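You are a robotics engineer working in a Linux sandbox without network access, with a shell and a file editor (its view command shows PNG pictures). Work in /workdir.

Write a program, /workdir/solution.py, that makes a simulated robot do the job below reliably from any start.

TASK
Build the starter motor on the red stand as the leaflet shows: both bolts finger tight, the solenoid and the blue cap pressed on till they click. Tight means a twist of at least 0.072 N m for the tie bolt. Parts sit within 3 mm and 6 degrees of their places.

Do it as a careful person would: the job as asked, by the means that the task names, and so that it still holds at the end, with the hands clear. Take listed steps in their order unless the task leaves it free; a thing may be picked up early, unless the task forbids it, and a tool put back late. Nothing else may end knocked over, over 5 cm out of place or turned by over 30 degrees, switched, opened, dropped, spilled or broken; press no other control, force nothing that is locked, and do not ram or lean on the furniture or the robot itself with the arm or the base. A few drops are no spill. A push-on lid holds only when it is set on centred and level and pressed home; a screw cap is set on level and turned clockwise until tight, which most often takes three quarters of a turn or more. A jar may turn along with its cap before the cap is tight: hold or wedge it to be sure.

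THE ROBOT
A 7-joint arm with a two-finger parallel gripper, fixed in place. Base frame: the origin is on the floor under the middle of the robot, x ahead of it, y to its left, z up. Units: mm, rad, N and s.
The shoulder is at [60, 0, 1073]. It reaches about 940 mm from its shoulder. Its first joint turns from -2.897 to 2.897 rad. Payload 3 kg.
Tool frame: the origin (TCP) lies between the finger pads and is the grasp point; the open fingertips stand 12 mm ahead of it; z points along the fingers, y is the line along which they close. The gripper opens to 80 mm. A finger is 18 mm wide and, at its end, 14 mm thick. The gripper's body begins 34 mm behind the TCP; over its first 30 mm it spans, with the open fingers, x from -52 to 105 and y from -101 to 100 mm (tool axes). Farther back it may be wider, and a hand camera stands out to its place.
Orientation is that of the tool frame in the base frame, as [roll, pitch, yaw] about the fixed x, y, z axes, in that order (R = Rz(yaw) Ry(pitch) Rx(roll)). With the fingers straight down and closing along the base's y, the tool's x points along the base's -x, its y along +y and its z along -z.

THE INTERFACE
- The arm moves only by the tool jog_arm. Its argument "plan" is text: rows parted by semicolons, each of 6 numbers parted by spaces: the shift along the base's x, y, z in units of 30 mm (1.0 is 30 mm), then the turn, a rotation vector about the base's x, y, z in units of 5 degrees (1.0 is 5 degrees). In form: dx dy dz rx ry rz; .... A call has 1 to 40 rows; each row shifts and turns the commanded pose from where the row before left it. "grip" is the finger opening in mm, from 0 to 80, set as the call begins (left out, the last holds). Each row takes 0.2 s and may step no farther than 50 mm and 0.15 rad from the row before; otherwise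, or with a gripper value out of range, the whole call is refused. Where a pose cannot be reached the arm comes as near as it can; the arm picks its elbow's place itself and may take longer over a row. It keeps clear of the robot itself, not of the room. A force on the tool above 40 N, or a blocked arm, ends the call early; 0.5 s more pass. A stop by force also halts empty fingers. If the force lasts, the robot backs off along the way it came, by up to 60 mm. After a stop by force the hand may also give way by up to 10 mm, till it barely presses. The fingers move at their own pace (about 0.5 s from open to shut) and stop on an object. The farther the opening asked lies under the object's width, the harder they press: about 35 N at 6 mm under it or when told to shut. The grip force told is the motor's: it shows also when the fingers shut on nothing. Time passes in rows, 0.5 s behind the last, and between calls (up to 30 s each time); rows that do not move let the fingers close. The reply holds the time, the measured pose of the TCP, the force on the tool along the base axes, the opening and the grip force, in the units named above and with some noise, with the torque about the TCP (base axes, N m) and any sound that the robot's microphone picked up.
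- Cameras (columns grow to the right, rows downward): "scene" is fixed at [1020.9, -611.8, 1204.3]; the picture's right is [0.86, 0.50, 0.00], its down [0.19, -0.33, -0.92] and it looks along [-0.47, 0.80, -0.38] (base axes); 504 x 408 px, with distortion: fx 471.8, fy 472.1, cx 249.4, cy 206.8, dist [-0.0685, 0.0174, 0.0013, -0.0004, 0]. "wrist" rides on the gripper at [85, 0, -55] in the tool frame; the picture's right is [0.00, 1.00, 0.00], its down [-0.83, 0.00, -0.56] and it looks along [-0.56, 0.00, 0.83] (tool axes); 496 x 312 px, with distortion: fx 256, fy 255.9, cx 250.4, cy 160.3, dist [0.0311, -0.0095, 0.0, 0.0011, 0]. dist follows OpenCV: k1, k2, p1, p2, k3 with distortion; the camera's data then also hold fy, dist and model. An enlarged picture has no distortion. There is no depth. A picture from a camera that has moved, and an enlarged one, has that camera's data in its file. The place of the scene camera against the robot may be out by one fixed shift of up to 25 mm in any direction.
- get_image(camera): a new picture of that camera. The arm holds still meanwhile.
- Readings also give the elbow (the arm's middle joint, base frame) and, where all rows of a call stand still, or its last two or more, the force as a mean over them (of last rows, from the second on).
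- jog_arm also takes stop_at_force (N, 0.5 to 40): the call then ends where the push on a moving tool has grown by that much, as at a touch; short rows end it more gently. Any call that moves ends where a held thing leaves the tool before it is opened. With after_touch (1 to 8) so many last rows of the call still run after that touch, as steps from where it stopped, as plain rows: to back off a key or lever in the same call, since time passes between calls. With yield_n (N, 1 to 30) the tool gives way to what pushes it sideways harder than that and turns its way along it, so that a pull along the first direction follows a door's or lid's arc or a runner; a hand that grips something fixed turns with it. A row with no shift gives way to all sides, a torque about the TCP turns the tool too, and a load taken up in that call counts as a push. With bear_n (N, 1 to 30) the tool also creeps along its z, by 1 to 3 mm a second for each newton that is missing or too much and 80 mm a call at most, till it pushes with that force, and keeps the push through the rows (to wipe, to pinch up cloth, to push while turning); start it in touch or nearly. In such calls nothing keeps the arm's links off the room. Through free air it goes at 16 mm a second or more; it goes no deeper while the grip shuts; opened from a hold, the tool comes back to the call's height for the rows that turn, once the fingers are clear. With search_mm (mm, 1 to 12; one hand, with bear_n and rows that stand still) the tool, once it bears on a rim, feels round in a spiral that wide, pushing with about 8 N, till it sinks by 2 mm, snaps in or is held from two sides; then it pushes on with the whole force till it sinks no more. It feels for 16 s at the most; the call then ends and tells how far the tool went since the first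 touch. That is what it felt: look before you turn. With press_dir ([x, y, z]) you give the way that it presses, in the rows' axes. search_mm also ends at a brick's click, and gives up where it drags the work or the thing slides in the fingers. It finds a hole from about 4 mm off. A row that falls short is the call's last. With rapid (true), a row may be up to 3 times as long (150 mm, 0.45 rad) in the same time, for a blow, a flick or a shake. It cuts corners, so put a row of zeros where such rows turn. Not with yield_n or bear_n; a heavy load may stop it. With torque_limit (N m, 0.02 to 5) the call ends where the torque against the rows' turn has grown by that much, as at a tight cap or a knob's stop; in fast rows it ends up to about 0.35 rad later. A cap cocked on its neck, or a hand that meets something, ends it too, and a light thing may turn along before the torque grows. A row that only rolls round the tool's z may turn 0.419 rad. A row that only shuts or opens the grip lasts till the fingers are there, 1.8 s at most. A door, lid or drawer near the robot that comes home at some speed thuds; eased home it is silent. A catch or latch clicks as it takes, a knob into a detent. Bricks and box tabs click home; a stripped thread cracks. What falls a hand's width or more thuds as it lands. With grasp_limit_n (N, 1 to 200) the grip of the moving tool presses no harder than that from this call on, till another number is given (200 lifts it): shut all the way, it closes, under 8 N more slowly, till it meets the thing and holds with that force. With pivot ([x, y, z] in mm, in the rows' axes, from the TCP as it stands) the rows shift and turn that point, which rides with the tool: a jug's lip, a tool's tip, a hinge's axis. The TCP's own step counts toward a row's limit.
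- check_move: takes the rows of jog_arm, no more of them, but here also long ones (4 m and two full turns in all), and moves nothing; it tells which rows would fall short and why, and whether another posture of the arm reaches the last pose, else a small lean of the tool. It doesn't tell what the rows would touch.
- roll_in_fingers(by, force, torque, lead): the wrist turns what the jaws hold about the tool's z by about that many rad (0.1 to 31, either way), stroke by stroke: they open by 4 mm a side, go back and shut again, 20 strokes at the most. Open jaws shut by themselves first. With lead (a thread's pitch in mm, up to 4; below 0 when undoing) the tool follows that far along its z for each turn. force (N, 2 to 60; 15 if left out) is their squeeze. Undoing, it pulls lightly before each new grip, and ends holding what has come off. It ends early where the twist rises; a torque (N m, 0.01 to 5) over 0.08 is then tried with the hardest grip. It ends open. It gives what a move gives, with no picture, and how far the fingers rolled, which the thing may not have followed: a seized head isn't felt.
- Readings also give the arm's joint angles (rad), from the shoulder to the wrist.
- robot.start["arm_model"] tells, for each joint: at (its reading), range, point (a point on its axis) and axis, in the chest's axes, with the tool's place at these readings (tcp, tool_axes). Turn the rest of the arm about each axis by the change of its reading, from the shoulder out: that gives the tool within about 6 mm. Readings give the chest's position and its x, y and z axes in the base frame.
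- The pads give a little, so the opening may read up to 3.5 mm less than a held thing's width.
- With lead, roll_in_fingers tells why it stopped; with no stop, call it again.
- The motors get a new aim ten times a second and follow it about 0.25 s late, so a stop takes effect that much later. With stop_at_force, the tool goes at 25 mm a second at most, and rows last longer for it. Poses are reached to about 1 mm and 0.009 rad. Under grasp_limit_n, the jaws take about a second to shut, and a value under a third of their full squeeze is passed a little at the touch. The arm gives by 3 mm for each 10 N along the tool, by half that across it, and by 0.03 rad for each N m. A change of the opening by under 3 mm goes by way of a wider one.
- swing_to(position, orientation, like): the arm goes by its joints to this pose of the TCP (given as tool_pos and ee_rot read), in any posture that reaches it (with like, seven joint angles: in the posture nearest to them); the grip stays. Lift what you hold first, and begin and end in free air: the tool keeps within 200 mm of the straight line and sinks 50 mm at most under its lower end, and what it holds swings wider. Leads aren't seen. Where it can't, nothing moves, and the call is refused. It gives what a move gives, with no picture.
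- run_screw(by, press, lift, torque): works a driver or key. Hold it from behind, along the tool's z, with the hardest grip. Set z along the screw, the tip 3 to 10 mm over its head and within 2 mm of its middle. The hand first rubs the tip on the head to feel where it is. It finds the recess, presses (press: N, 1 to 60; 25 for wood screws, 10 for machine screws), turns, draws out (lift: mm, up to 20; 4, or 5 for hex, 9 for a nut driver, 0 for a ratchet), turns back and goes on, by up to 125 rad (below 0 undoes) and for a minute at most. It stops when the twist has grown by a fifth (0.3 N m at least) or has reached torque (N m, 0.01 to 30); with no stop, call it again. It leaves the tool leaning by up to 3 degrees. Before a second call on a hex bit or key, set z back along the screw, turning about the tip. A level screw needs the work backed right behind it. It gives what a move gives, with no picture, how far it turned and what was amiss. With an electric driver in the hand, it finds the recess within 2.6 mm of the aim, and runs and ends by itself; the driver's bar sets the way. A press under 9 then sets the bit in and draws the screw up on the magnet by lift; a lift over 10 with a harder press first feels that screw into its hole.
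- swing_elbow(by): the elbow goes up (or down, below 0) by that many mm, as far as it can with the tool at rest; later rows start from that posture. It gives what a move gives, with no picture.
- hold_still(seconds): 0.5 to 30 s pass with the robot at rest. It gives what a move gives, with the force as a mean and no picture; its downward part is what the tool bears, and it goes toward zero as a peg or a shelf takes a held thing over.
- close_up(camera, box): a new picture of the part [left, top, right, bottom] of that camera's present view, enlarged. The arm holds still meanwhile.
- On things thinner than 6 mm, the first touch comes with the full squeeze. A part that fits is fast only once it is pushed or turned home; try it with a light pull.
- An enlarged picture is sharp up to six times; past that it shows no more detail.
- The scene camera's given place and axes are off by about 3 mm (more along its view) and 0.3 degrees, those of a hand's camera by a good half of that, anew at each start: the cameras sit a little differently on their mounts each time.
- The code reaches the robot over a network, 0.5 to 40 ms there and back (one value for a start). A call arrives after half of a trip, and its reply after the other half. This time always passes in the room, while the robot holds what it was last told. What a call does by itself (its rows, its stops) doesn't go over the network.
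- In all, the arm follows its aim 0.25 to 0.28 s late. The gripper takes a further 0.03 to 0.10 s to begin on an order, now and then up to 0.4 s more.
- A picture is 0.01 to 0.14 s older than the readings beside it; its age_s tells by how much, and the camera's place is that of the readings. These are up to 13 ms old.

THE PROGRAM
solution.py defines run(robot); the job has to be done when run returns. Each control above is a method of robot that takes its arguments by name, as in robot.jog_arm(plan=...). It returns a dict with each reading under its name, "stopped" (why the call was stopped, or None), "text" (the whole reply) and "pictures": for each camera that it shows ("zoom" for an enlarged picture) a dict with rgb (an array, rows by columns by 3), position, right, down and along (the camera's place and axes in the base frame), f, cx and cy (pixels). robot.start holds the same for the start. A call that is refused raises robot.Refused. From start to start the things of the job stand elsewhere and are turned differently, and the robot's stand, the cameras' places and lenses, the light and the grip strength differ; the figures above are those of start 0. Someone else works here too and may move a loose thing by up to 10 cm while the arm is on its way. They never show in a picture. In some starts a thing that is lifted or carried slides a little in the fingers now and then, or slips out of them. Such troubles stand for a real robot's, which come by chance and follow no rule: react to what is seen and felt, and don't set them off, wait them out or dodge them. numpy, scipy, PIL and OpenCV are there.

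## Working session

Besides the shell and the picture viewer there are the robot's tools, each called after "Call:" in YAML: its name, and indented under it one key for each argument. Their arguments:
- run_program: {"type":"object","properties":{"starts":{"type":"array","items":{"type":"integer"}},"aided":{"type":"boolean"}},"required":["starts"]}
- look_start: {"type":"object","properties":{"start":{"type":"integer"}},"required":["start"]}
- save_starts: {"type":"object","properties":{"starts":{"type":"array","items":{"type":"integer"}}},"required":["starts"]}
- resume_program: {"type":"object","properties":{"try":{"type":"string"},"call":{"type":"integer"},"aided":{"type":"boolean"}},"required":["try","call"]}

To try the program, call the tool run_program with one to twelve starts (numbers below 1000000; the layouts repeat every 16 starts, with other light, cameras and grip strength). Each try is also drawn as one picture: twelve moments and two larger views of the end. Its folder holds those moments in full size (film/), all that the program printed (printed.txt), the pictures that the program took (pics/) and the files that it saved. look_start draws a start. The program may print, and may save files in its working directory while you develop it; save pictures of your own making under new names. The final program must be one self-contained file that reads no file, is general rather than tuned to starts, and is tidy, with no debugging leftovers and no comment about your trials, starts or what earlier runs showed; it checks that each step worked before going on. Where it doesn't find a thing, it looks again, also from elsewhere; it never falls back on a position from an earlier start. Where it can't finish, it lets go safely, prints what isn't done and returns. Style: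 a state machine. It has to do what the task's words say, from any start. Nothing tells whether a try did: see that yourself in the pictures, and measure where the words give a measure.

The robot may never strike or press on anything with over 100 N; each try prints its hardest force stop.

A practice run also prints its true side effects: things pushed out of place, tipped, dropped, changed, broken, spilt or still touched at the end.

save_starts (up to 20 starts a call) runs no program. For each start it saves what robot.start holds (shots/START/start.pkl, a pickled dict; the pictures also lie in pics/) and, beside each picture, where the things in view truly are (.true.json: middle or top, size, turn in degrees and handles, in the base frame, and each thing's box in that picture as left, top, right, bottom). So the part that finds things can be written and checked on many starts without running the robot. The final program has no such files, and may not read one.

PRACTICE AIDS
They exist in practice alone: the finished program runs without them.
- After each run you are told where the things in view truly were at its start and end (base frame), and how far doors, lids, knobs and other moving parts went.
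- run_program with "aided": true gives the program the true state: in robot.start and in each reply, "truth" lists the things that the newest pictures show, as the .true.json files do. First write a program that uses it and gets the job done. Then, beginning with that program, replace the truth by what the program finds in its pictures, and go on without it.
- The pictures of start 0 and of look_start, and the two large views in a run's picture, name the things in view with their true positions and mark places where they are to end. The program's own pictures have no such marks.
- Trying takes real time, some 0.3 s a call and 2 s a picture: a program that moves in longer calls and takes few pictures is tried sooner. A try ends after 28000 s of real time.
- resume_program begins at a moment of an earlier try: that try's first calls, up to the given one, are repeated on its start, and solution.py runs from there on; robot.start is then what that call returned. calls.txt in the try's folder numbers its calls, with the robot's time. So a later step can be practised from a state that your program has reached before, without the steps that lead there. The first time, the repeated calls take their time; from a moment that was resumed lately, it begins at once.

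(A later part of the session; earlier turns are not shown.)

```bash
cd /workdir && ls && wc -l src/*.py dev/* && cat src/a_geometry.py src/b_parts.py
```

```text
__pycache__
dev
pics
runs
shots
solution.py
src
start0
tmp
   218 src/a_geometry.py
   152 src/b_parts.py
   264 src/c_vision.py
   169 src/d_arm.py
   251 src/e_bench.py
   358 src/f_job.py
    61 dev/base.py
     3 dev/build.sh
    17 dev/cal.py
     0 dev/cal6.pkl
     1 dev/cal6_0.99.pkl
     0 dev/cal6_1.0.pkl
     1 dev/cal6_1.01.pkl
     0 dev/cal6b.pkl
     0 dev/cal8_0.pkl
     1 dev/cal8_12.pkl
     0 dev/cal8_13.pkl
     0 dev/cal8_2.pkl
     1 dev/cal8_3.pkl
     1 dev/cal8_4.pkl
     2 dev/cal8_6.pkl
     0 dev/cal8_7.pkl
    48 dev/dims.py
     2 dev/l.sh
    68 dev/lib.py
    12 dev/mont.py
    13 dev/rect.py
     9 dev/resume.py
    11 dev/sheet.py
    14 dev/show.py
    20 dev/t1.py
    14 dev/t2.py
    10 dev/t3.py
    35 dev/t_collect.py
    96 dev/t_log.py
    26 dev/t_settle.py
    18 dev/t_stand.py
    21 dev/t_survey.py
    13 dev/t_x.py
    15 dev/v.py
  1945 total
"""Builds the starter motor on the red stand, as a state machine.

The parts are known by their shapes. Their outlines are fitted to the edges in the hand
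camera's pictures: on the bench, in the fingers and once more on the motor.
Units are mm, N and s; angles are in degrees unless a name or comment says rad.
A pose is a 4 x 4 matrix in the base frame.
"""
import itertools
from collections import Counter
from dataclasses import dataclass
from functools import cache, cached_property

import cv2
import numpy as np
from scipy.spatial.transform import Rotation


# ---------------------------------------------------------------------------- geometry

def shift(x=0.0, y=0.0, z=0.0):
    pose = np.eye(4)
    pose[:3, 3] = x, y, z
    return pose


def turn(axis, degrees):
    pose = np.eye(4)
    pose[:3, :3] = Rotation.from_euler(axis, degrees, degrees=True).as_matrix()
    return pose


def twist(six):
    """The pose given by a shift and a rotation vector (rad)."""
    pose = shift(*six[:3])
    pose[:3, :3] = Rotation.from_rotvec(six[3:]).as_matrix()
    return pose


inv = np.linalg.inv
norm = np.linalg.norm


def apply(pose, points):
    return np.asarray(points, float) @ pose[:3, :3].T + pose[:3, 3]


def yaw_of(pose):
    return np.degrees(np.arctan2(pose[1, 0], pose[0, 0]))


def lean_of(pose):
    return np.degrees(np.arccos(np.clip(pose[2, 2], -1, 1)))


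def wrap(degrees, period=360):
    return (degrees + period / 2) % period - period / 2


def rotation_between(start, end):
    return Rotation.from_matrix(end[:3, :3] @ start[:3, :3].T).as_rotvec()


def line_points(start, end, gap):
    """Points along a line, each followed by the line's direction."""
    start, end = np.asarray(start, float), np.asarray(end, float)
    length = norm(end - start)
    count = max(1, round(length / gap))
    points = start + (end - start) * ((np.arange(count) + 0.5) / count)[:, None]
    return np.hstack([points, np.tile((end - start) / length, (count, 1))])


def circle(radius, z):
    a = np.arange(16) * np.pi / 8
    return np.c_[radius * np.cos(a), radius * np.sin(a), z + 0 * a]


class Lathe:
    """A solid of revolution about an upright axis, given by its (radius, height) section."""
    CELL = 0.1

    def __init__(self, *section, at=(0, 0)):
        self.section, self.at = np.array(section, float), np.array(at, float)
        self.radius, self.top = self.section.max(0)
        self.foot = self.section[:, 1].min()

    @cached_property
    def filled(self):
        corners = np.round((self.section - (0, self.foot)) / self.CELL).astype(np.int32) + (0, 1)
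        cells = np.zeros(corners.max(0)[::-1] + 2, np.uint8)
        return cv2.erode(cv2.fillPoly(cells, [corners], 1), np.ones((3, 3))) > 0

    def contains(self, points):
        rows = (points[..., 2] - self.foot) / self.CELL + 1.5
        columns = np.hypot(points[..., 0] - self.at[0], points[..., 1] - self.at[1]) / self.CELL
        height, width = self.filled.shape
        return self.filled[np.clip(rows, 0, height - 1).astype(int),
                           np.minimum(columns + 0.5, width - 1).astype(int)]

    @cached_property
    def shoulders(self):
        """The corners of the section that no other corner both overtops and outreaches."""
        return np.array([corner for corner in self.section if (self.section >= corner).all(1).sum() == 1])

    def distance(self, points):
        """The distance from the solid, with its hollows filled."""
        radii, heights = norm(points[..., :2] - self.at, axis=-1), points[..., 2]
        outside = np.min([np.maximum(radii - r, heights - z) for r, z in self.shoulders], 0)
        return np.maximum(outside, self.foot - heights)

    def hulls(self):
        """Sets of points whose convex hulls make up the solid."""
        return [np.vstack([circle(r, self.foot), circle(r, z)]) + (*self.at, 0) for r, z in self.shoulders]

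    def edges(self, eye, gap):
        found = []
        bearing = np.arctan2(*(eye[:2] - self.at)[::-1])
        distance = norm(eye[:2] - self.at)
        for (r, z), (next_r, next_z) in zip(self.section, np.roll(self.section, -1, 0)):
            if r == 0:
                continue
            a = np.linspace(0, 2 * np.pi, max(16, round(2 * np.pi * r / gap)), endpoint=False)
            cos, sin, zero = np.cos(a), np.sin(a), 0 * a
            found.append(np.c_[r * cos, r * sin, z + zero, -sin, cos, zero])
            if r == next_r and distance > r:
                for side in (-1, 1):
                    a = bearing + side * np.arccos(r / distance)
                    x, y = r * np.cos(a), r * np.sin(a)
                    found.append(line_points((x, y, z), (x, y, next_z), gap))
        return np.vstack(found) + (*self.at, 0, 0, 0, 0)


class Cog(Lathe):
    """A spur gear with a bore."""

    def __init__(self, teeth, bore, root, tip, height):
        super().__init__((bore, 0), (root + 0.1, 0), (root + 0.1, height), (bore, height))
        self.radius, self.bore, self.blank = tip, rod(bore, 0, height), rod(tip - 0.4, 0, height)
        self.shoulders = np.array([(tip, height)])
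        a = (np.arange(teeth)[:, None] + (-0.35, -0.12, 0.12, 0.35)).ravel() * 2 * np.pi / teeth
        self.corners = np.c_[np.cos(a), np.sin(a)] * np.tile((root, tip, tip, root), teeth)[:, None]

    def edges(self, eye, gap):
        found = [self.bore.edges(eye, gap)]
        if norm(eye) > 350:     # too far to see the teeth
            return np.vstack([*found, self.blank.edges(eye, gap)])
        for a, b in zip(self.corners, np.roll(self.corners, -1, 0)):
            found += [line_points((*a, z), (*b, z), gap) for z in (self.foot, self.top)]
            if a @ eye[:2] > 0.86 * self.radius * norm(eye[:2]):
                found.append(line_points((*a, self.foot), (*a, self.top), gap))
        return np.vstack(found)


class Prism:
    """An upright solid on a convex polygon whose corners run anticlockwise."""

    def __init__(self, corners, foot, top):
        self.corners, self.foot, self.top = np.array(corners, float), foot, top
        sides = np.roll(self.corners, -1, 0) - self.corners
        self.normals = sides[:, ::-1] * (1, -1) / norm(sides, axis=1)[:, None]
        self.offsets = (self.normals * self.corners).sum(1)

    def contains(self, points):
        return self.distance(points) < -0.1

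    def distance(self, points):
        beside = (points[..., :2] @ self.normals.T - self.offsets).max(-1)
        return np.maximum(beside, np.maximum(self.foot - points[..., 2], points[..., 2] - self.top))

    def hulls(self):
        return [np.array([(*corner, z) for corner in self.corners for z in (self.foot, self.top)])]

    def edges(self, eye, gap):
        found = []
        for a, b in zip(self.corners, np.roll(self.corners, -1, 0)):
            found += [line_points((*a, z), (*b, z), gap) for z in (self.foot, self.top)]
            found.append(line_points((*a, self.foot), (*a, self.top), gap))
        return np.vstack(found)


def box(x0, x1, y0, y1, foot, top, yaw=0):
    corners = np.array([(x0, y0), (x1, y0), (x1, y1), (x0, y1)])
    return Prism(corners @ turn('z', yaw)[:2, :2].T, foot, top)


def hexagon(across_flats, foot, top, at=(0, 0), yaw=0):
    a = np.radians(yaw + np.arange(0, 360, 60))
    return Prism(np.c_[np.cos(a), np.sin(a)] * across_flats / np.sqrt(3) + at, foot, top)


def rod(radius, foot, top, at=(0, 0)):
    return Lathe((0, foot), (radius, foot), (radius, top), (0, top), at=at)


RAY_STEPS = np.r_[0.4, 0.8, np.arange(1.5, 30, 1.0), np.arange(30, 130, 2.5)]


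def hidden(solids, points, eye):
    """Which of the points the solids hide from the eye (all in one frame)."""
    rays = (eye - points) / norm(eye - points, axis=1)[:, None]
    samples = points[:, None] + rays[:, None] * RAY_STEPS[:, None]
    result = np.zeros(len(points), bool)
    for solid in solids:
        result[~result] = solid.contains(samples[~result]).any(1)
    return result


def outline(solids, eye, gap, screens=()):
    """The points of the solids' edges that the eye sees, and the edges' directions there.

    screens lists other things that may hide them, as (solids, pose in the solids' frame).
    """
    edges = np.vstack([solid.edges(eye, gap) for solid in solids])
    for others, pose in ((solids, np.eye(4)), *screens):
        back = inv(pose)
        edges = edges[~hidden(others, apply(back, edges[:, :3]), apply(back, eye))]
    return edges[:, :3], edges[:, 3:]


# ---------------------------------------------------------------------------- the things

BENCH_HEIGHT = 740      # nominal; the stand's fit gives the true height
SOLENOID_X = 56
LUG_Y = 37
BOLT_PITCH = 1.0
PINS = [tuple(apply(turn('z', a), (14.3, 0, 0))[:2]) for a in (90, 210, 330)]

# The stand's frame: on the bench under the motor's axis, x towards the solenoid.
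STAND = [
    Lathe((19.4, 50), (31, 50), (31, 72), (26, 72), (26, 75.8), (24.8, 77), (21.5, 77), (19.4, 74.9)),
    Lathe((11.4, 54.4), (23, 54.4), (23, 72), (15, 72), (15, 75.9), (14, 77), (12.6, 77), (11.4, 75.7),
          at=(SOLENOID_X, 0)),
    *[Lathe((3.3, 50), (8.2, 50), (8.2, 72), (5.6, 72), (3.3, 69.7), at=(0, y)) for y in (-LUG_Y, LUG_Y)],
    box(-48.3, 91, -54.2, 54.2, 44, 49.8)]
STAND_FOOT = box(-63.2, 106, -68, 68, 0, 6)

# The wooden block's frame: on the bench under the armature's hole.
BOLT_HOLES = (54, 102)
BLOCK = [box(-38, 131.8, -96, 27, 0, 52), box(-13.8, 13.8, -80, -52.4, 51.9, 52.1),
         box(53, 67, -73, -59, 51.9, 52.1), rod(3, 52, 64, (102, -66))]

STEEL, BRASS, CREAM = (-0.1, -0.12), (-0.02, 0.24), (-0.04, 0.01)
COPPER, RED, BLUE = (0.16, 0.04), (0.5, -0.05), (-0.48, -0.6)


@dataclass(eq=False)
class Kind:
    """A kind of part. Its frame lies on its axis, at its foot."""
    name: str
    solids: list
    width: float            # where it is gripped
    tips: float             # the fingertips stay above this height
    hue: tuple              # against that of the bench
    entry: float            # this far above its place it begins to engage
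    period: float = 0       # it looks the same again after this turn; 0 if it is round
    keyed: bool = False     # the leaflet shows how it is to be turned
    flats: tuple = ()       # directions along which the fingers must close
    marks: tuple = ()       # circles (radius, height) by which it is told from afar
    rests_at: float = 0     # the height of its foot while it waits in the wooden block

    @property
    def height(self):
        return max(solid.top for solid in self.solids)

    @property
    def radius(self):
        return max(norm(s.at) + s.radius for s in self.solids if isinstance(s, Lathe))


PINION = Kind(
    'pinion drive',
    [Lathe((0, 18), (18.9, 18), (18.9, 35.8), (17.4, 37.4), (12, 37.4), (12, 59.9), (7.8, 59.9),
           (6.4, 58.3), (6.4, 20), (0, 20))],
    width=24, tips=48.5, hue=STEEL, entry=47, marks=((12, 60), (7.2, 59), (18.9, 35)))
CARRIER = Kind(
    'planet carrier',
    [Lathe((0, 0), (5.1, 0), (6, 1.1), (6, 46.1), (20.9, 46.1), (20.9, 53.3), (20.2, 54), (0, 54)),
     *[Lathe((0, 54), (3, 54), (3, 63.8), (1.9, 64.9), (0, 64.9), at=pin) for pin in PINS]],
    width=42, tips=41.5, hue=STEEL, entry=47, period=120, keyed=True, marks=((20.9, 53),))
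PLANET = Kind(
    'planet gear', [Cog(16, 3.3, 7.85, 9.3, 12)],
    width=18.5, tips=2, hue=BRASS, entry=11, period=22.5, marks=((8.6, 12), (8.8, 2), (3.3, 12)))
RING = Kind(
    'ring gear',
    [Lathe((23.8, 0), (30, 0), (30, 39.8), (25.8, 39.8), (25.8, 43.4), (24.9, 44.9), (23.8, 44.9))],
    width=60, tips=22, hue=CREAM, entry=38, marks=((30, 40), (23.8, 45), (25.8, 41)))
DISC = Kind(
    'bearing disc',
    [Lathe((5.6, 0), (23.3, 0), (23.3, 2), (11, 2), (11, 13), (6.9, 13), (5.6, 11.5))],
    width=22, tips=7.8, hue=BRASS, entry=7, marks=((23.3, 2), (11, 13), (6.2, 12)))
ARMATURE = Kind(
    'armature',
    [Lathe((0, 30.3), (20.9, 30.3), (20.9, 66), (12, 75), (12, 92), (4, 92), (4, 108), (3, 109), (0, 109))],
    width=24, tips=77.5, hue=COPPER, entry=25, marks=((20.9, 66), (12, 92), (3.7, 108)), rests_at=27)
YOKE = Kind(
    'field yoke',
    [Lathe((21.9, 0), (29.9, 0), (29.9, 39.2), (29.9, 45.2), (29.9, 67.8), (27.3, 67.8), (26.3, 66.8),
           (26.3, 63), (21.9, 63))],
    width=60, tips=54, hue=STEEL, entry=62, marks=((29.9, 68), (26.6, 67), (21.9, 63)))
BRUSHES = Kind(
    'brush ring',
    [Lathe((12.55, 0.2), (25.85, 0.2), (25.85, 2.9), (12.55, 2.9)),
     *[box(14.5, 23.5, -5, 5, 3, 16, yaw) for yaw in (45, 135, 225, 315)]],
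    width=47, tips=6.5, hue=COPPER, entry=16, period=90, keyed=True, flats=(45, 135), marks=((25.9, 2), (12.5, 3)))
BRACKET = Kind(
    'rear bracket',
    [Lathe((4.25, 0), (30, 0), (30, 16.3), (28.5, 18), (11, 18), (11, 27.8), (10, 29), (4.25, 29)),
     *[Lathe((3.4, 11.4), (7.8, 11.4), (7.8, 17.7), (4.7, 17.7), (3.4, 16.4), at=(0, y))
       for y in (-LUG_Y, LUG_Y)]],
    width=22, tips=19.3, hue=STEEL, entry=28, period=180, keyed=True, marks=((30, 16), (10.7, 28), (4.3, 29)))
BOLT = Kind(
    'tie bolt',
    [Lathe((0, 0), (2.45, 0), (2.45, 136), (6, 136), (6, 137.1), (0, 137.1)), hexagon(10, 137, 146, yaw=30)],
    width=10, tips=138, hue=BRASS, entry=137, period=60, flats=(0, 60, 120), marks=((6, 136), (5.3, 146)), rests_at=5)
CORE = Kind(
    'solenoid core',
    [Lathe((0, 0), (10.2, 0), (11, 0.8), (11, 7.5), (11, 10.4), (11, 42.5), (9.7, 44), (3, 44), (3, 54.7),
           (1.9, 56), (0, 56))],
    width=22, tips=26, hue=STEEL, entry=23, marks=((10.8, 43), (3, 55), (11, 1)))
SPRING = Kind(
    'return spring', [Lathe((4.4, 0.5), (5.8, 0.5), (5.8, 20), (4.4, 20))],
    width=12, tips=4, hue=RED, entry=12, marks=((5.8, 20), (5.8, 10), (5.8, 1)), rests_at=52)
CAN = Kind(
    'solenoid can',
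    [Lathe((0, 0), (21.9, 0), (21.9, 56.2), (20.8, 56.7), (20.8, 66), (20.3, 67), (0, 67)),
     *[solid for y in (-11, 11) for solid in (rod(3.3, 71, 82, (0, y)), hexagon(11, 67, 71, (0, y), 90))]],
    width=44, tips=37, hue=STEEL, entry=48, period=180, keyed=True, marks=((20.8, 67), (21.9, 56), (21.9, 0)))
CAP = Kind(
    'blue cap', [Lathe((0, 0), (13.4, 0), (13.4, 12.8), (12.5, 14), (0, 14))],
    width=27, tips=2, hue=BLUE, entry=11, marks=((13.2, 13.5),))
KINDS = (PINION, CARRIER, PLANET, RING, DISC, ARMATURE, YOKE, BRUSHES, BRACKET, BOLT, CORE, SPRING, CAN, CAP)


@dataclass(eq=False)
class Thing:
    kind: Kind
    pose: np.ndarray
    score: float = 0.0

    @property
    def middle(self):
        return apply(self.pose, (0, 0, self.kind.height / 2))

    @property
    def neck(self):
        """The thing's frame, raised to where it is gripped."""
        return self.pose @ shift(z=self.kind.tips + 4)

    def bounds(self, margin):
        """Points around the thing, that far off it."""
        radius = self.kind.radius + margin
        return apply(self.pose, np.vstack([circle(radius, z) for z in (-margin / 2, self.kind.height + margin / 2)]))


@dataclass
class Step:
    kind: Kind
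    seat: tuple             # where the part's foot belongs, in the stand's frame
    fastening: str = ''
    proud: float = 0        # it rests this much higher before it is fastened


LEAFLET = [
    Step(PINION, (0, 0, 30)), Step(CARRIER, (0, 0, 44)), *[Step(PLANET, (*pin, 98)) for pin in PINS],
    Step(RING, (0, 0, 72)), Step(DISC, (0, 0, 110)), Step(ARMATURE, (0, 0, 98)), Step(YOKE, (0, 0, 112)),
    Step(BRUSHES, (0, 0, 175)), Step(BRACKET, (0, 0, 180)),
    *[Step(BOLT, (0, y, 61.7), 'screw', 6) for y in (LUG_Y, -LUG_Y)],
    Step(CORE, (SOLENOID_X, 0, 54.4)), Step(SPRING, (SOLENOID_X, 0, 98.4)),
    Step(CAN, (SOLENOID_X, 0, 72), 'press'), Step(CAP, (0, 0, 199), 'press')]
```

```bash
cd /workdir && cat src/c_vision.py
```

```text
# ---------------------------------------------------------------------------- pictures

def sample(image, pixels):
    flat = pixels.reshape(-1, 2).astype(np.float32)
    padded = np.vstack([flat, np.zeros((1024 - len(flat) % 1024, 2), np.float32)])
    values = cv2.remap(image, padded.reshape(-1, 1024, 2), None, cv2.INTER_LINEAR,
                       borderMode=cv2.BORDER_REPLICATE)
    return values.reshape(len(padded), -1)[:len(flat)].reshape(pixels.shape[:-1] + image.shape[2:])


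def edge_field(tones):
    """Per pixel: the edge's strength (0 to 1) times the cos and sin of twice its normal's angle."""
    gx = cv2.Sobel(tones, cv2.CV_32F, 1, 0, scale=1 / 8)
    gy = cv2.Sobel(tones, cv2.CV_32F, 0, 1, scale=1 / 8)
    mean = np.full(3, 1 / 3, np.float32)
    cos, sin = (gx * gx - gy * gy) @ mean, (2 * gx * gy) @ mean
    return np.dstack([cos, sin]) / (np.hypot(cos, sin)[..., None] + 0.02 ** 2)


class Picture:
    """An enlarged picture with its camera's pose; mount corrects that pose."""

    def __init__(self, data, mount=np.eye(4), screens=()):
        self.rgb, self.f = data['rgb'], data['f']
        self.middle = np.array([data['cx'], data['cy']])
        self.told = shift(*data['position'])
        axes = np.column_stack([data['right'], data['down'], data['along']])
        self.told[:3, :3] = Rotation.from_matrix(axes).as_matrix()
        self.pose = self.told @ mount
        self.screens = list(screens)

    @property
    def eye(self):
        return self.pose[:3, 3]

    def pixels(self, in_camera):
        return self.middle + self.f * in_camera[..., :2] / np.maximum(in_camera[..., 2:], 1)

    def project(self, points):
        return self.pixels(apply(inv(self.pose), points))

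    def on_level(self, pixels, z):
        """Where the pixels' rays meet the level plane at height z."""
        flat = (np.asarray(pixels, float) - self.middle) / self.f
        rays = flat @ self.pose[:3, :2].T + self.pose[:3, 2]
        return self.eye + rays * (z - self.eye[2]) / np.minimum(rays[..., 2:], -0.05)

    def holds(self, pixels, margin=3):
        limit = np.array(self.rgb.shape[1::-1]) - 1 - margin
        return ((pixels > margin) & (pixels < limit)).all(-1)

    def scale_at(self, points):
        """Pixels per mm."""
        return self.f / np.maximum((points - self.eye) @ self.pose[:3, 2], 1)

    @cached_property
    def tones(self):
        """Logarithmic colours, in which an edge is as plain in the shade as in the light."""
        return np.log(cv2.GaussianBlur(self.rgb.astype(np.float32), (0, 0), 0.9) + 25)

    @cached_property
    def edges(self):
        return edge_field(self.tones)

    @cached_property
    def hues(self):
        """Per pixel: how much redder than green it is, and how much greener than blue."""
        return self.tones[..., :2] - self.tones[..., 1:]

    def outline(self, solids, pose, gap):
        back = inv(pose)
        screens = [(others, back @ where) for others, where in self.screens]
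        points, directions = outline(solids, apply(back, self.eye), gap, screens)
        pixels = self.project(apply(pose, points))
        along = self.project(apply(pose, points + 0.1 * directions)) - pixels
        normals = along[:, ::-1] * (1, -1) / (norm(along, axis=1)[:, None] + 1e-9)
        keep = self.holds(pixels)
        return points[keep], pixels[keep], normals[keep]

    def agreement(self, pixels, normals, blur=0):
        """How well the picture's edges run across the normals at these pixels (-1 to 1)."""
        edges = cv2.GaussianBlur(self.edges, (0, 0), blur) if blur else self.edges
        nx, ny = normals.T
        return (sample(edges, pixels) * np.c_[nx * nx - ny * ny, 2 * nx * ny]).sum(-1)

    def nearest_edges(self, pixels, normals, reach):
        """The way along each normal to the likeliest edge (pixels), and that edge's weight."""
        steps = np.arange(-np.ceil(reach) - 2.5, np.ceil(reach) + 3)
        tones = sample(self.tones, pixels[:, None] + normals[:, None] * steps[:, None])
        slope = np.sqrt((np.diff(tones, axis=1) ** 2).mean(2))
        before, here, after = slope[:, :-2], slope[:, 1:-1], slope[:, 2:]
        offsets = steps[1:-2] + 0.5
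        merit = np.sqrt(here) * ((here >= before) & (here > after)) * np.exp(-(offsets / reach) ** 2)
        best = np.arange(len(pixels)), merit.argmax(1)
        before, here, after = before[best], here[best], after[best]
        fraction = 0.5 * (after - before) / np.maximum(2 * here - before - after, 1e-6)
        weights = here ** 2 / (here ** 2 + 0.025 ** 2) * (merit[best] > 0)
        return offsets[best[1]] + np.clip(fraction, -1, 1), weights


def edge_equations(picture, solids, pose, reach, gap):
    """Normal equations for the twist of a thing, in its own frame, that lays it on the edges."""
    points, pixels, normals = picture.outline(solids, pose, gap)
    if len(points) < 10:
        return np.zeros((6, 6)), np.zeros(6)
    scale = picture.scale_at(apply(pose, points)).mean()
    reach = max(reach * scale, 1.2)
    offsets, weights = picture.nearest_edges(pixels, normals, reach)
    weights = weights / (1 + (offsets / (0.7 * reach)) ** 2) ** 2
    nudges = np.diag([1e-2] * 3 + [1e-4] * 3)
    rates = np.column_stack([
        ((picture.project(apply(pose @ twist(nudge), points)) - pixels) * normals).sum(1) / nudge.sum()
        for nudge in nudges])
    return rates.T @ (rates * weights[:, None]) / 20, rates.T @ (offsets * weights) / 20


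def fit(pictures, solids, pose, freedom, gap=0.8, reaches=(1.2, 0.8, 0.5, 0.35, 0.25), about=None):
    """Refines a pose. freedom: how far it may be off, as a twist in the frame about, or its own."""
    stiffness = 1 / (np.array(freedom, float) ** 2 + 1e-12)
    link = np.eye(6) if about is None else twist_map(inv(pose) @ about)
    moved = np.zeros(6)
    for reach in reaches:
        a, b = map(sum, zip(*(edge_equations(picture, solids, pose, reach, gap) for picture in pictures)))
        step = np.linalg.solve(link.T @ a @ link + np.diag(stiffness), link.T @ b - stiffness * moved)
        moved += step
        pose = pose @ twist(link @ step)
    return pose


def likeness(pictures, solids, pose, gap=0.8):
    """The share of a thing's outline that the pictures show at this pose."""
    marks = np.concatenate([p.agreement(*p.outline(solids, pose, gap)[1:]) for p in pictures])
    return marks.sum() / (len(marks) + 10)


def search(pictures, solids, pose, span, yaws=(0,), axes=np.eye(3)[:2], gap=1.5):
    """The best pose on a grid of shifts along two base axes and of turns about the thing's own."""
    steps = np.linspace(-span, span, 21 if span > 3 else 9 if span else 1)
    shifts = np.array(list(itertools.product(steps, steps))) @ axes
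    best = -np.inf, pose
    for yaw in yaws:
        trial = pose @ turn('z', yaw)
        total, count = np.zeros(len(shifts)), 10
        for picture in pictures:
            points, _, normals = picture.outline(solids, trial, gap)
            blur = picture.scale_at(pose[:3, 3]) * span / len(steps)
            pixels = picture.project(apply(trial, points) + shifts[:, None])
            total, count = total + picture.agreement(pixels, normals, blur).sum(1), count + len(points)
        if total.max() / count > best[0]:
            best = total.max() / count, shift(*shifts[total.argmax()]) @ trial
    return best[1]


def find_upright(pictures, kind, pose, span, gap=0.8):
    """The part of this kind that stands within span of the pose, however it is turned."""
    yaws = np.arange(0, kind.period or 1, 3.0)
    if isinstance(kind.solids[0], Cog):
        pose = search(pictures, kind.solids, pose, span, yaws[::2])
    else:
        pose = search(pictures, kind.solids[:1], pose, span, gap=2 * gap)
    if span > 5:
        pose = search(pictures, kind.solids[:1], pose, span / 5, gap=2 * gap)
    if kind.period:
        pose = search(pictures, kind.solids, pose, 0.6, yaws, gap=3 * gap)
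    pose = fit(pictures, kind.solids, pose, (2, 2, 0, 0, 0, 0.05 * bool(kind.period)), gap, (0.7, 0.4, 0.25))
    return Thing(kind, pose, likeness(pictures, kind.solids, pose, gap))


def twist_map(pose):
    """The matrix that carries a small twist from a frame into the frame that pose is given in."""
    axes, origin = pose[:3, :3], pose[:3, 3]
    return np.block([[axes, np.cross(origin, axes.T).T], [np.zeros((3, 3)), axes]])


def fit_mount(pictures, solids, pose):
    """Fits an upright thing together with the way in which the camera sits on the hand."""
    stiffness = 1 / np.array([20, 20, 20, 1e-6, 1e-6, 0.1, 3, 3, 3, 0.005, 0.005, 0.005]) ** 2
    moved = np.zeros(12)
    for span in (10, 3, 0, 0, 0):
        matrix, vector = np.diag(stiffness), -stiffness * moved
        for picture in pictures:
            own = pose
            if span:
                own = search([picture], solids, pose, span, axes=picture.pose[:3, :2].T, gap=3)
                own = fit([picture], solids, own, (3, 3, 3, 0, 0, 0.03), 2, (1.2, 0.7, 0.4))
            a, b = edge_equations(picture, solids, own, 0.3, 1.2)
            apart = inv(pose) @ own
            b = b + a @ np.r_[apart[:3, 3], rotation_between(np.eye(4), apart)]
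            link = np.hstack([np.eye(6), -twist_map(inv(pose) @ picture.pose)])
            matrix, vector = matrix + link.T @ a @ link, vector + link.T @ b
        step = np.linalg.solve(matrix, vector)
        moved += step
        pose = pose @ twist(step[:6])
        for picture in pictures:
            picture.pose = picture.pose @ twist(step[6:])
    return pose, inv(pictures[0].told) @ pictures[0].pose


class Chart:
    """A level grid of 1 mm cells on which pictures are laid."""

    def __init__(self, frame, x_range, y_range):
        self.frame = frame @ shift(x_range[0], y_range[0])
        self.size = np.array([np.ptp(x_range), np.ptp(y_range)])

    def lay(self, picture, image):
        """The image as it falls on the grid: the patch, its valid cells and its first cell."""
        height, width = image.shape[:2]
        corners = np.array([(0, 0), (width, 0), (width, height), (0, height)], float)
        cells = apply(inv(self.frame), picture.on_level(corners, self.frame[2, 3]))[:, :2]
        low, high = (np.clip(v, -150, self.size + 150).astype(int) for v in (cells.min(0), cells.max(0)))
        lens = np.array([[picture.f, 0, picture.middle[0]], [0, picture.f, picture.middle[1]], [0, 0, 1]])
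        warp = lens @ (inv(picture.pose) @ self.frame @ shift(*low))[:3, [0, 1, 3]]
        patch, valid = (cv2.warpPerspective(source, warp, tuple(np.maximum(high - low, 8)), borderMode=border,
                                            flags=cv2.INTER_LINEAR | cv2.WARP_INVERSE_MAP)
                        for source, border in ((image, cv2.BORDER_REPLICATE),
                                               (np.ones((height, width), np.float32), cv2.BORDER_CONSTANT)))
        return patch, valid, low

    def paste(self, patch, first, scale=1.0):
        return cv2.warpAffine(patch, np.c_[np.eye(2) * scale, first], tuple(self.size))

    def circle_scores(self, pictures, circle_sets):
        """For each set of circles (radius, height): how plainly it shows around each cell."""
        sums = np.zeros((len(circle_sets), 2, *self.size[::-1]), np.float32)
        for picture in pictures:
            tones, valid, low = self.lay(picture, picture.tones)
            edges = edge_field(tones) * valid[..., None]
            eye = apply(inv(self.frame), picture.eye)
            for (total, seen), circles in zip(sums, circle_sets):
                for radius, height in circles:
                    scale = 1 - height / eye[2]
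                    half = int(radius / scale) + 3
                    spots = np.arange(-half, half + 1) + 1j * np.arange(-half, half + 1)[:, None]
                    ring = np.exp(-(abs(spots) - radius / scale) ** 2)
                    ring = ring / ring.sum() * np.exp(2j * np.angle(spots))
                    score = cv2.filter2D(edges[..., 0], -1, ring.real) + cv2.filter2D(edges[..., 1], -1, ring.imag)
                    weight = cv2.blur(valid, ring.shape, borderType=cv2.BORDER_CONSTANT) ** 4
                    first = eye[:2] + (low - eye[:2]) * scale
                    total += self.paste(score * weight, first, scale)
                    seen += self.paste(weight, first, scale)
        return [total / (seen + 0.3 * len(circles)) for (total, seen), circles in zip(sums, circle_sets)]

    def peaks(self, score, count):
        """The poses of the highest peaks, with their scores."""
        score, found = score.copy(), []
        for _ in range(count):
            _, value, _, cell = cv2.minMaxLoc(score)
            found.append((value, self.frame @ shift(*cell)))
            cv2.circle(score, cell, 14, -1, -1)
        return found


def red_patches(picture):
    """Places within reach, at the stand's height, where the picture shows red; the largest first."""
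    redness = picture.hues @ (1, -1.2)
    mask = (redness > np.median(redness) + 0.25).astype(np.uint8)
    _, _, stats, middles = cv2.connectedComponentsWithStats(cv2.morphologyEx(mask, cv2.MORPH_CLOSE, np.ones((5, 5))))
    places = picture.on_level(middles[1:], BENCH_HEIGHT + 35)
    areas = stats[1:, cv2.CC_STAT_AREA] / picture.scale_at(places) ** 2
    return [places[i] for i in np.argsort(-areas)
            if 2000 < areas[i] < 35000 and 300 < norm((places[i] - SHOULDER)[:2]) < 820]
```

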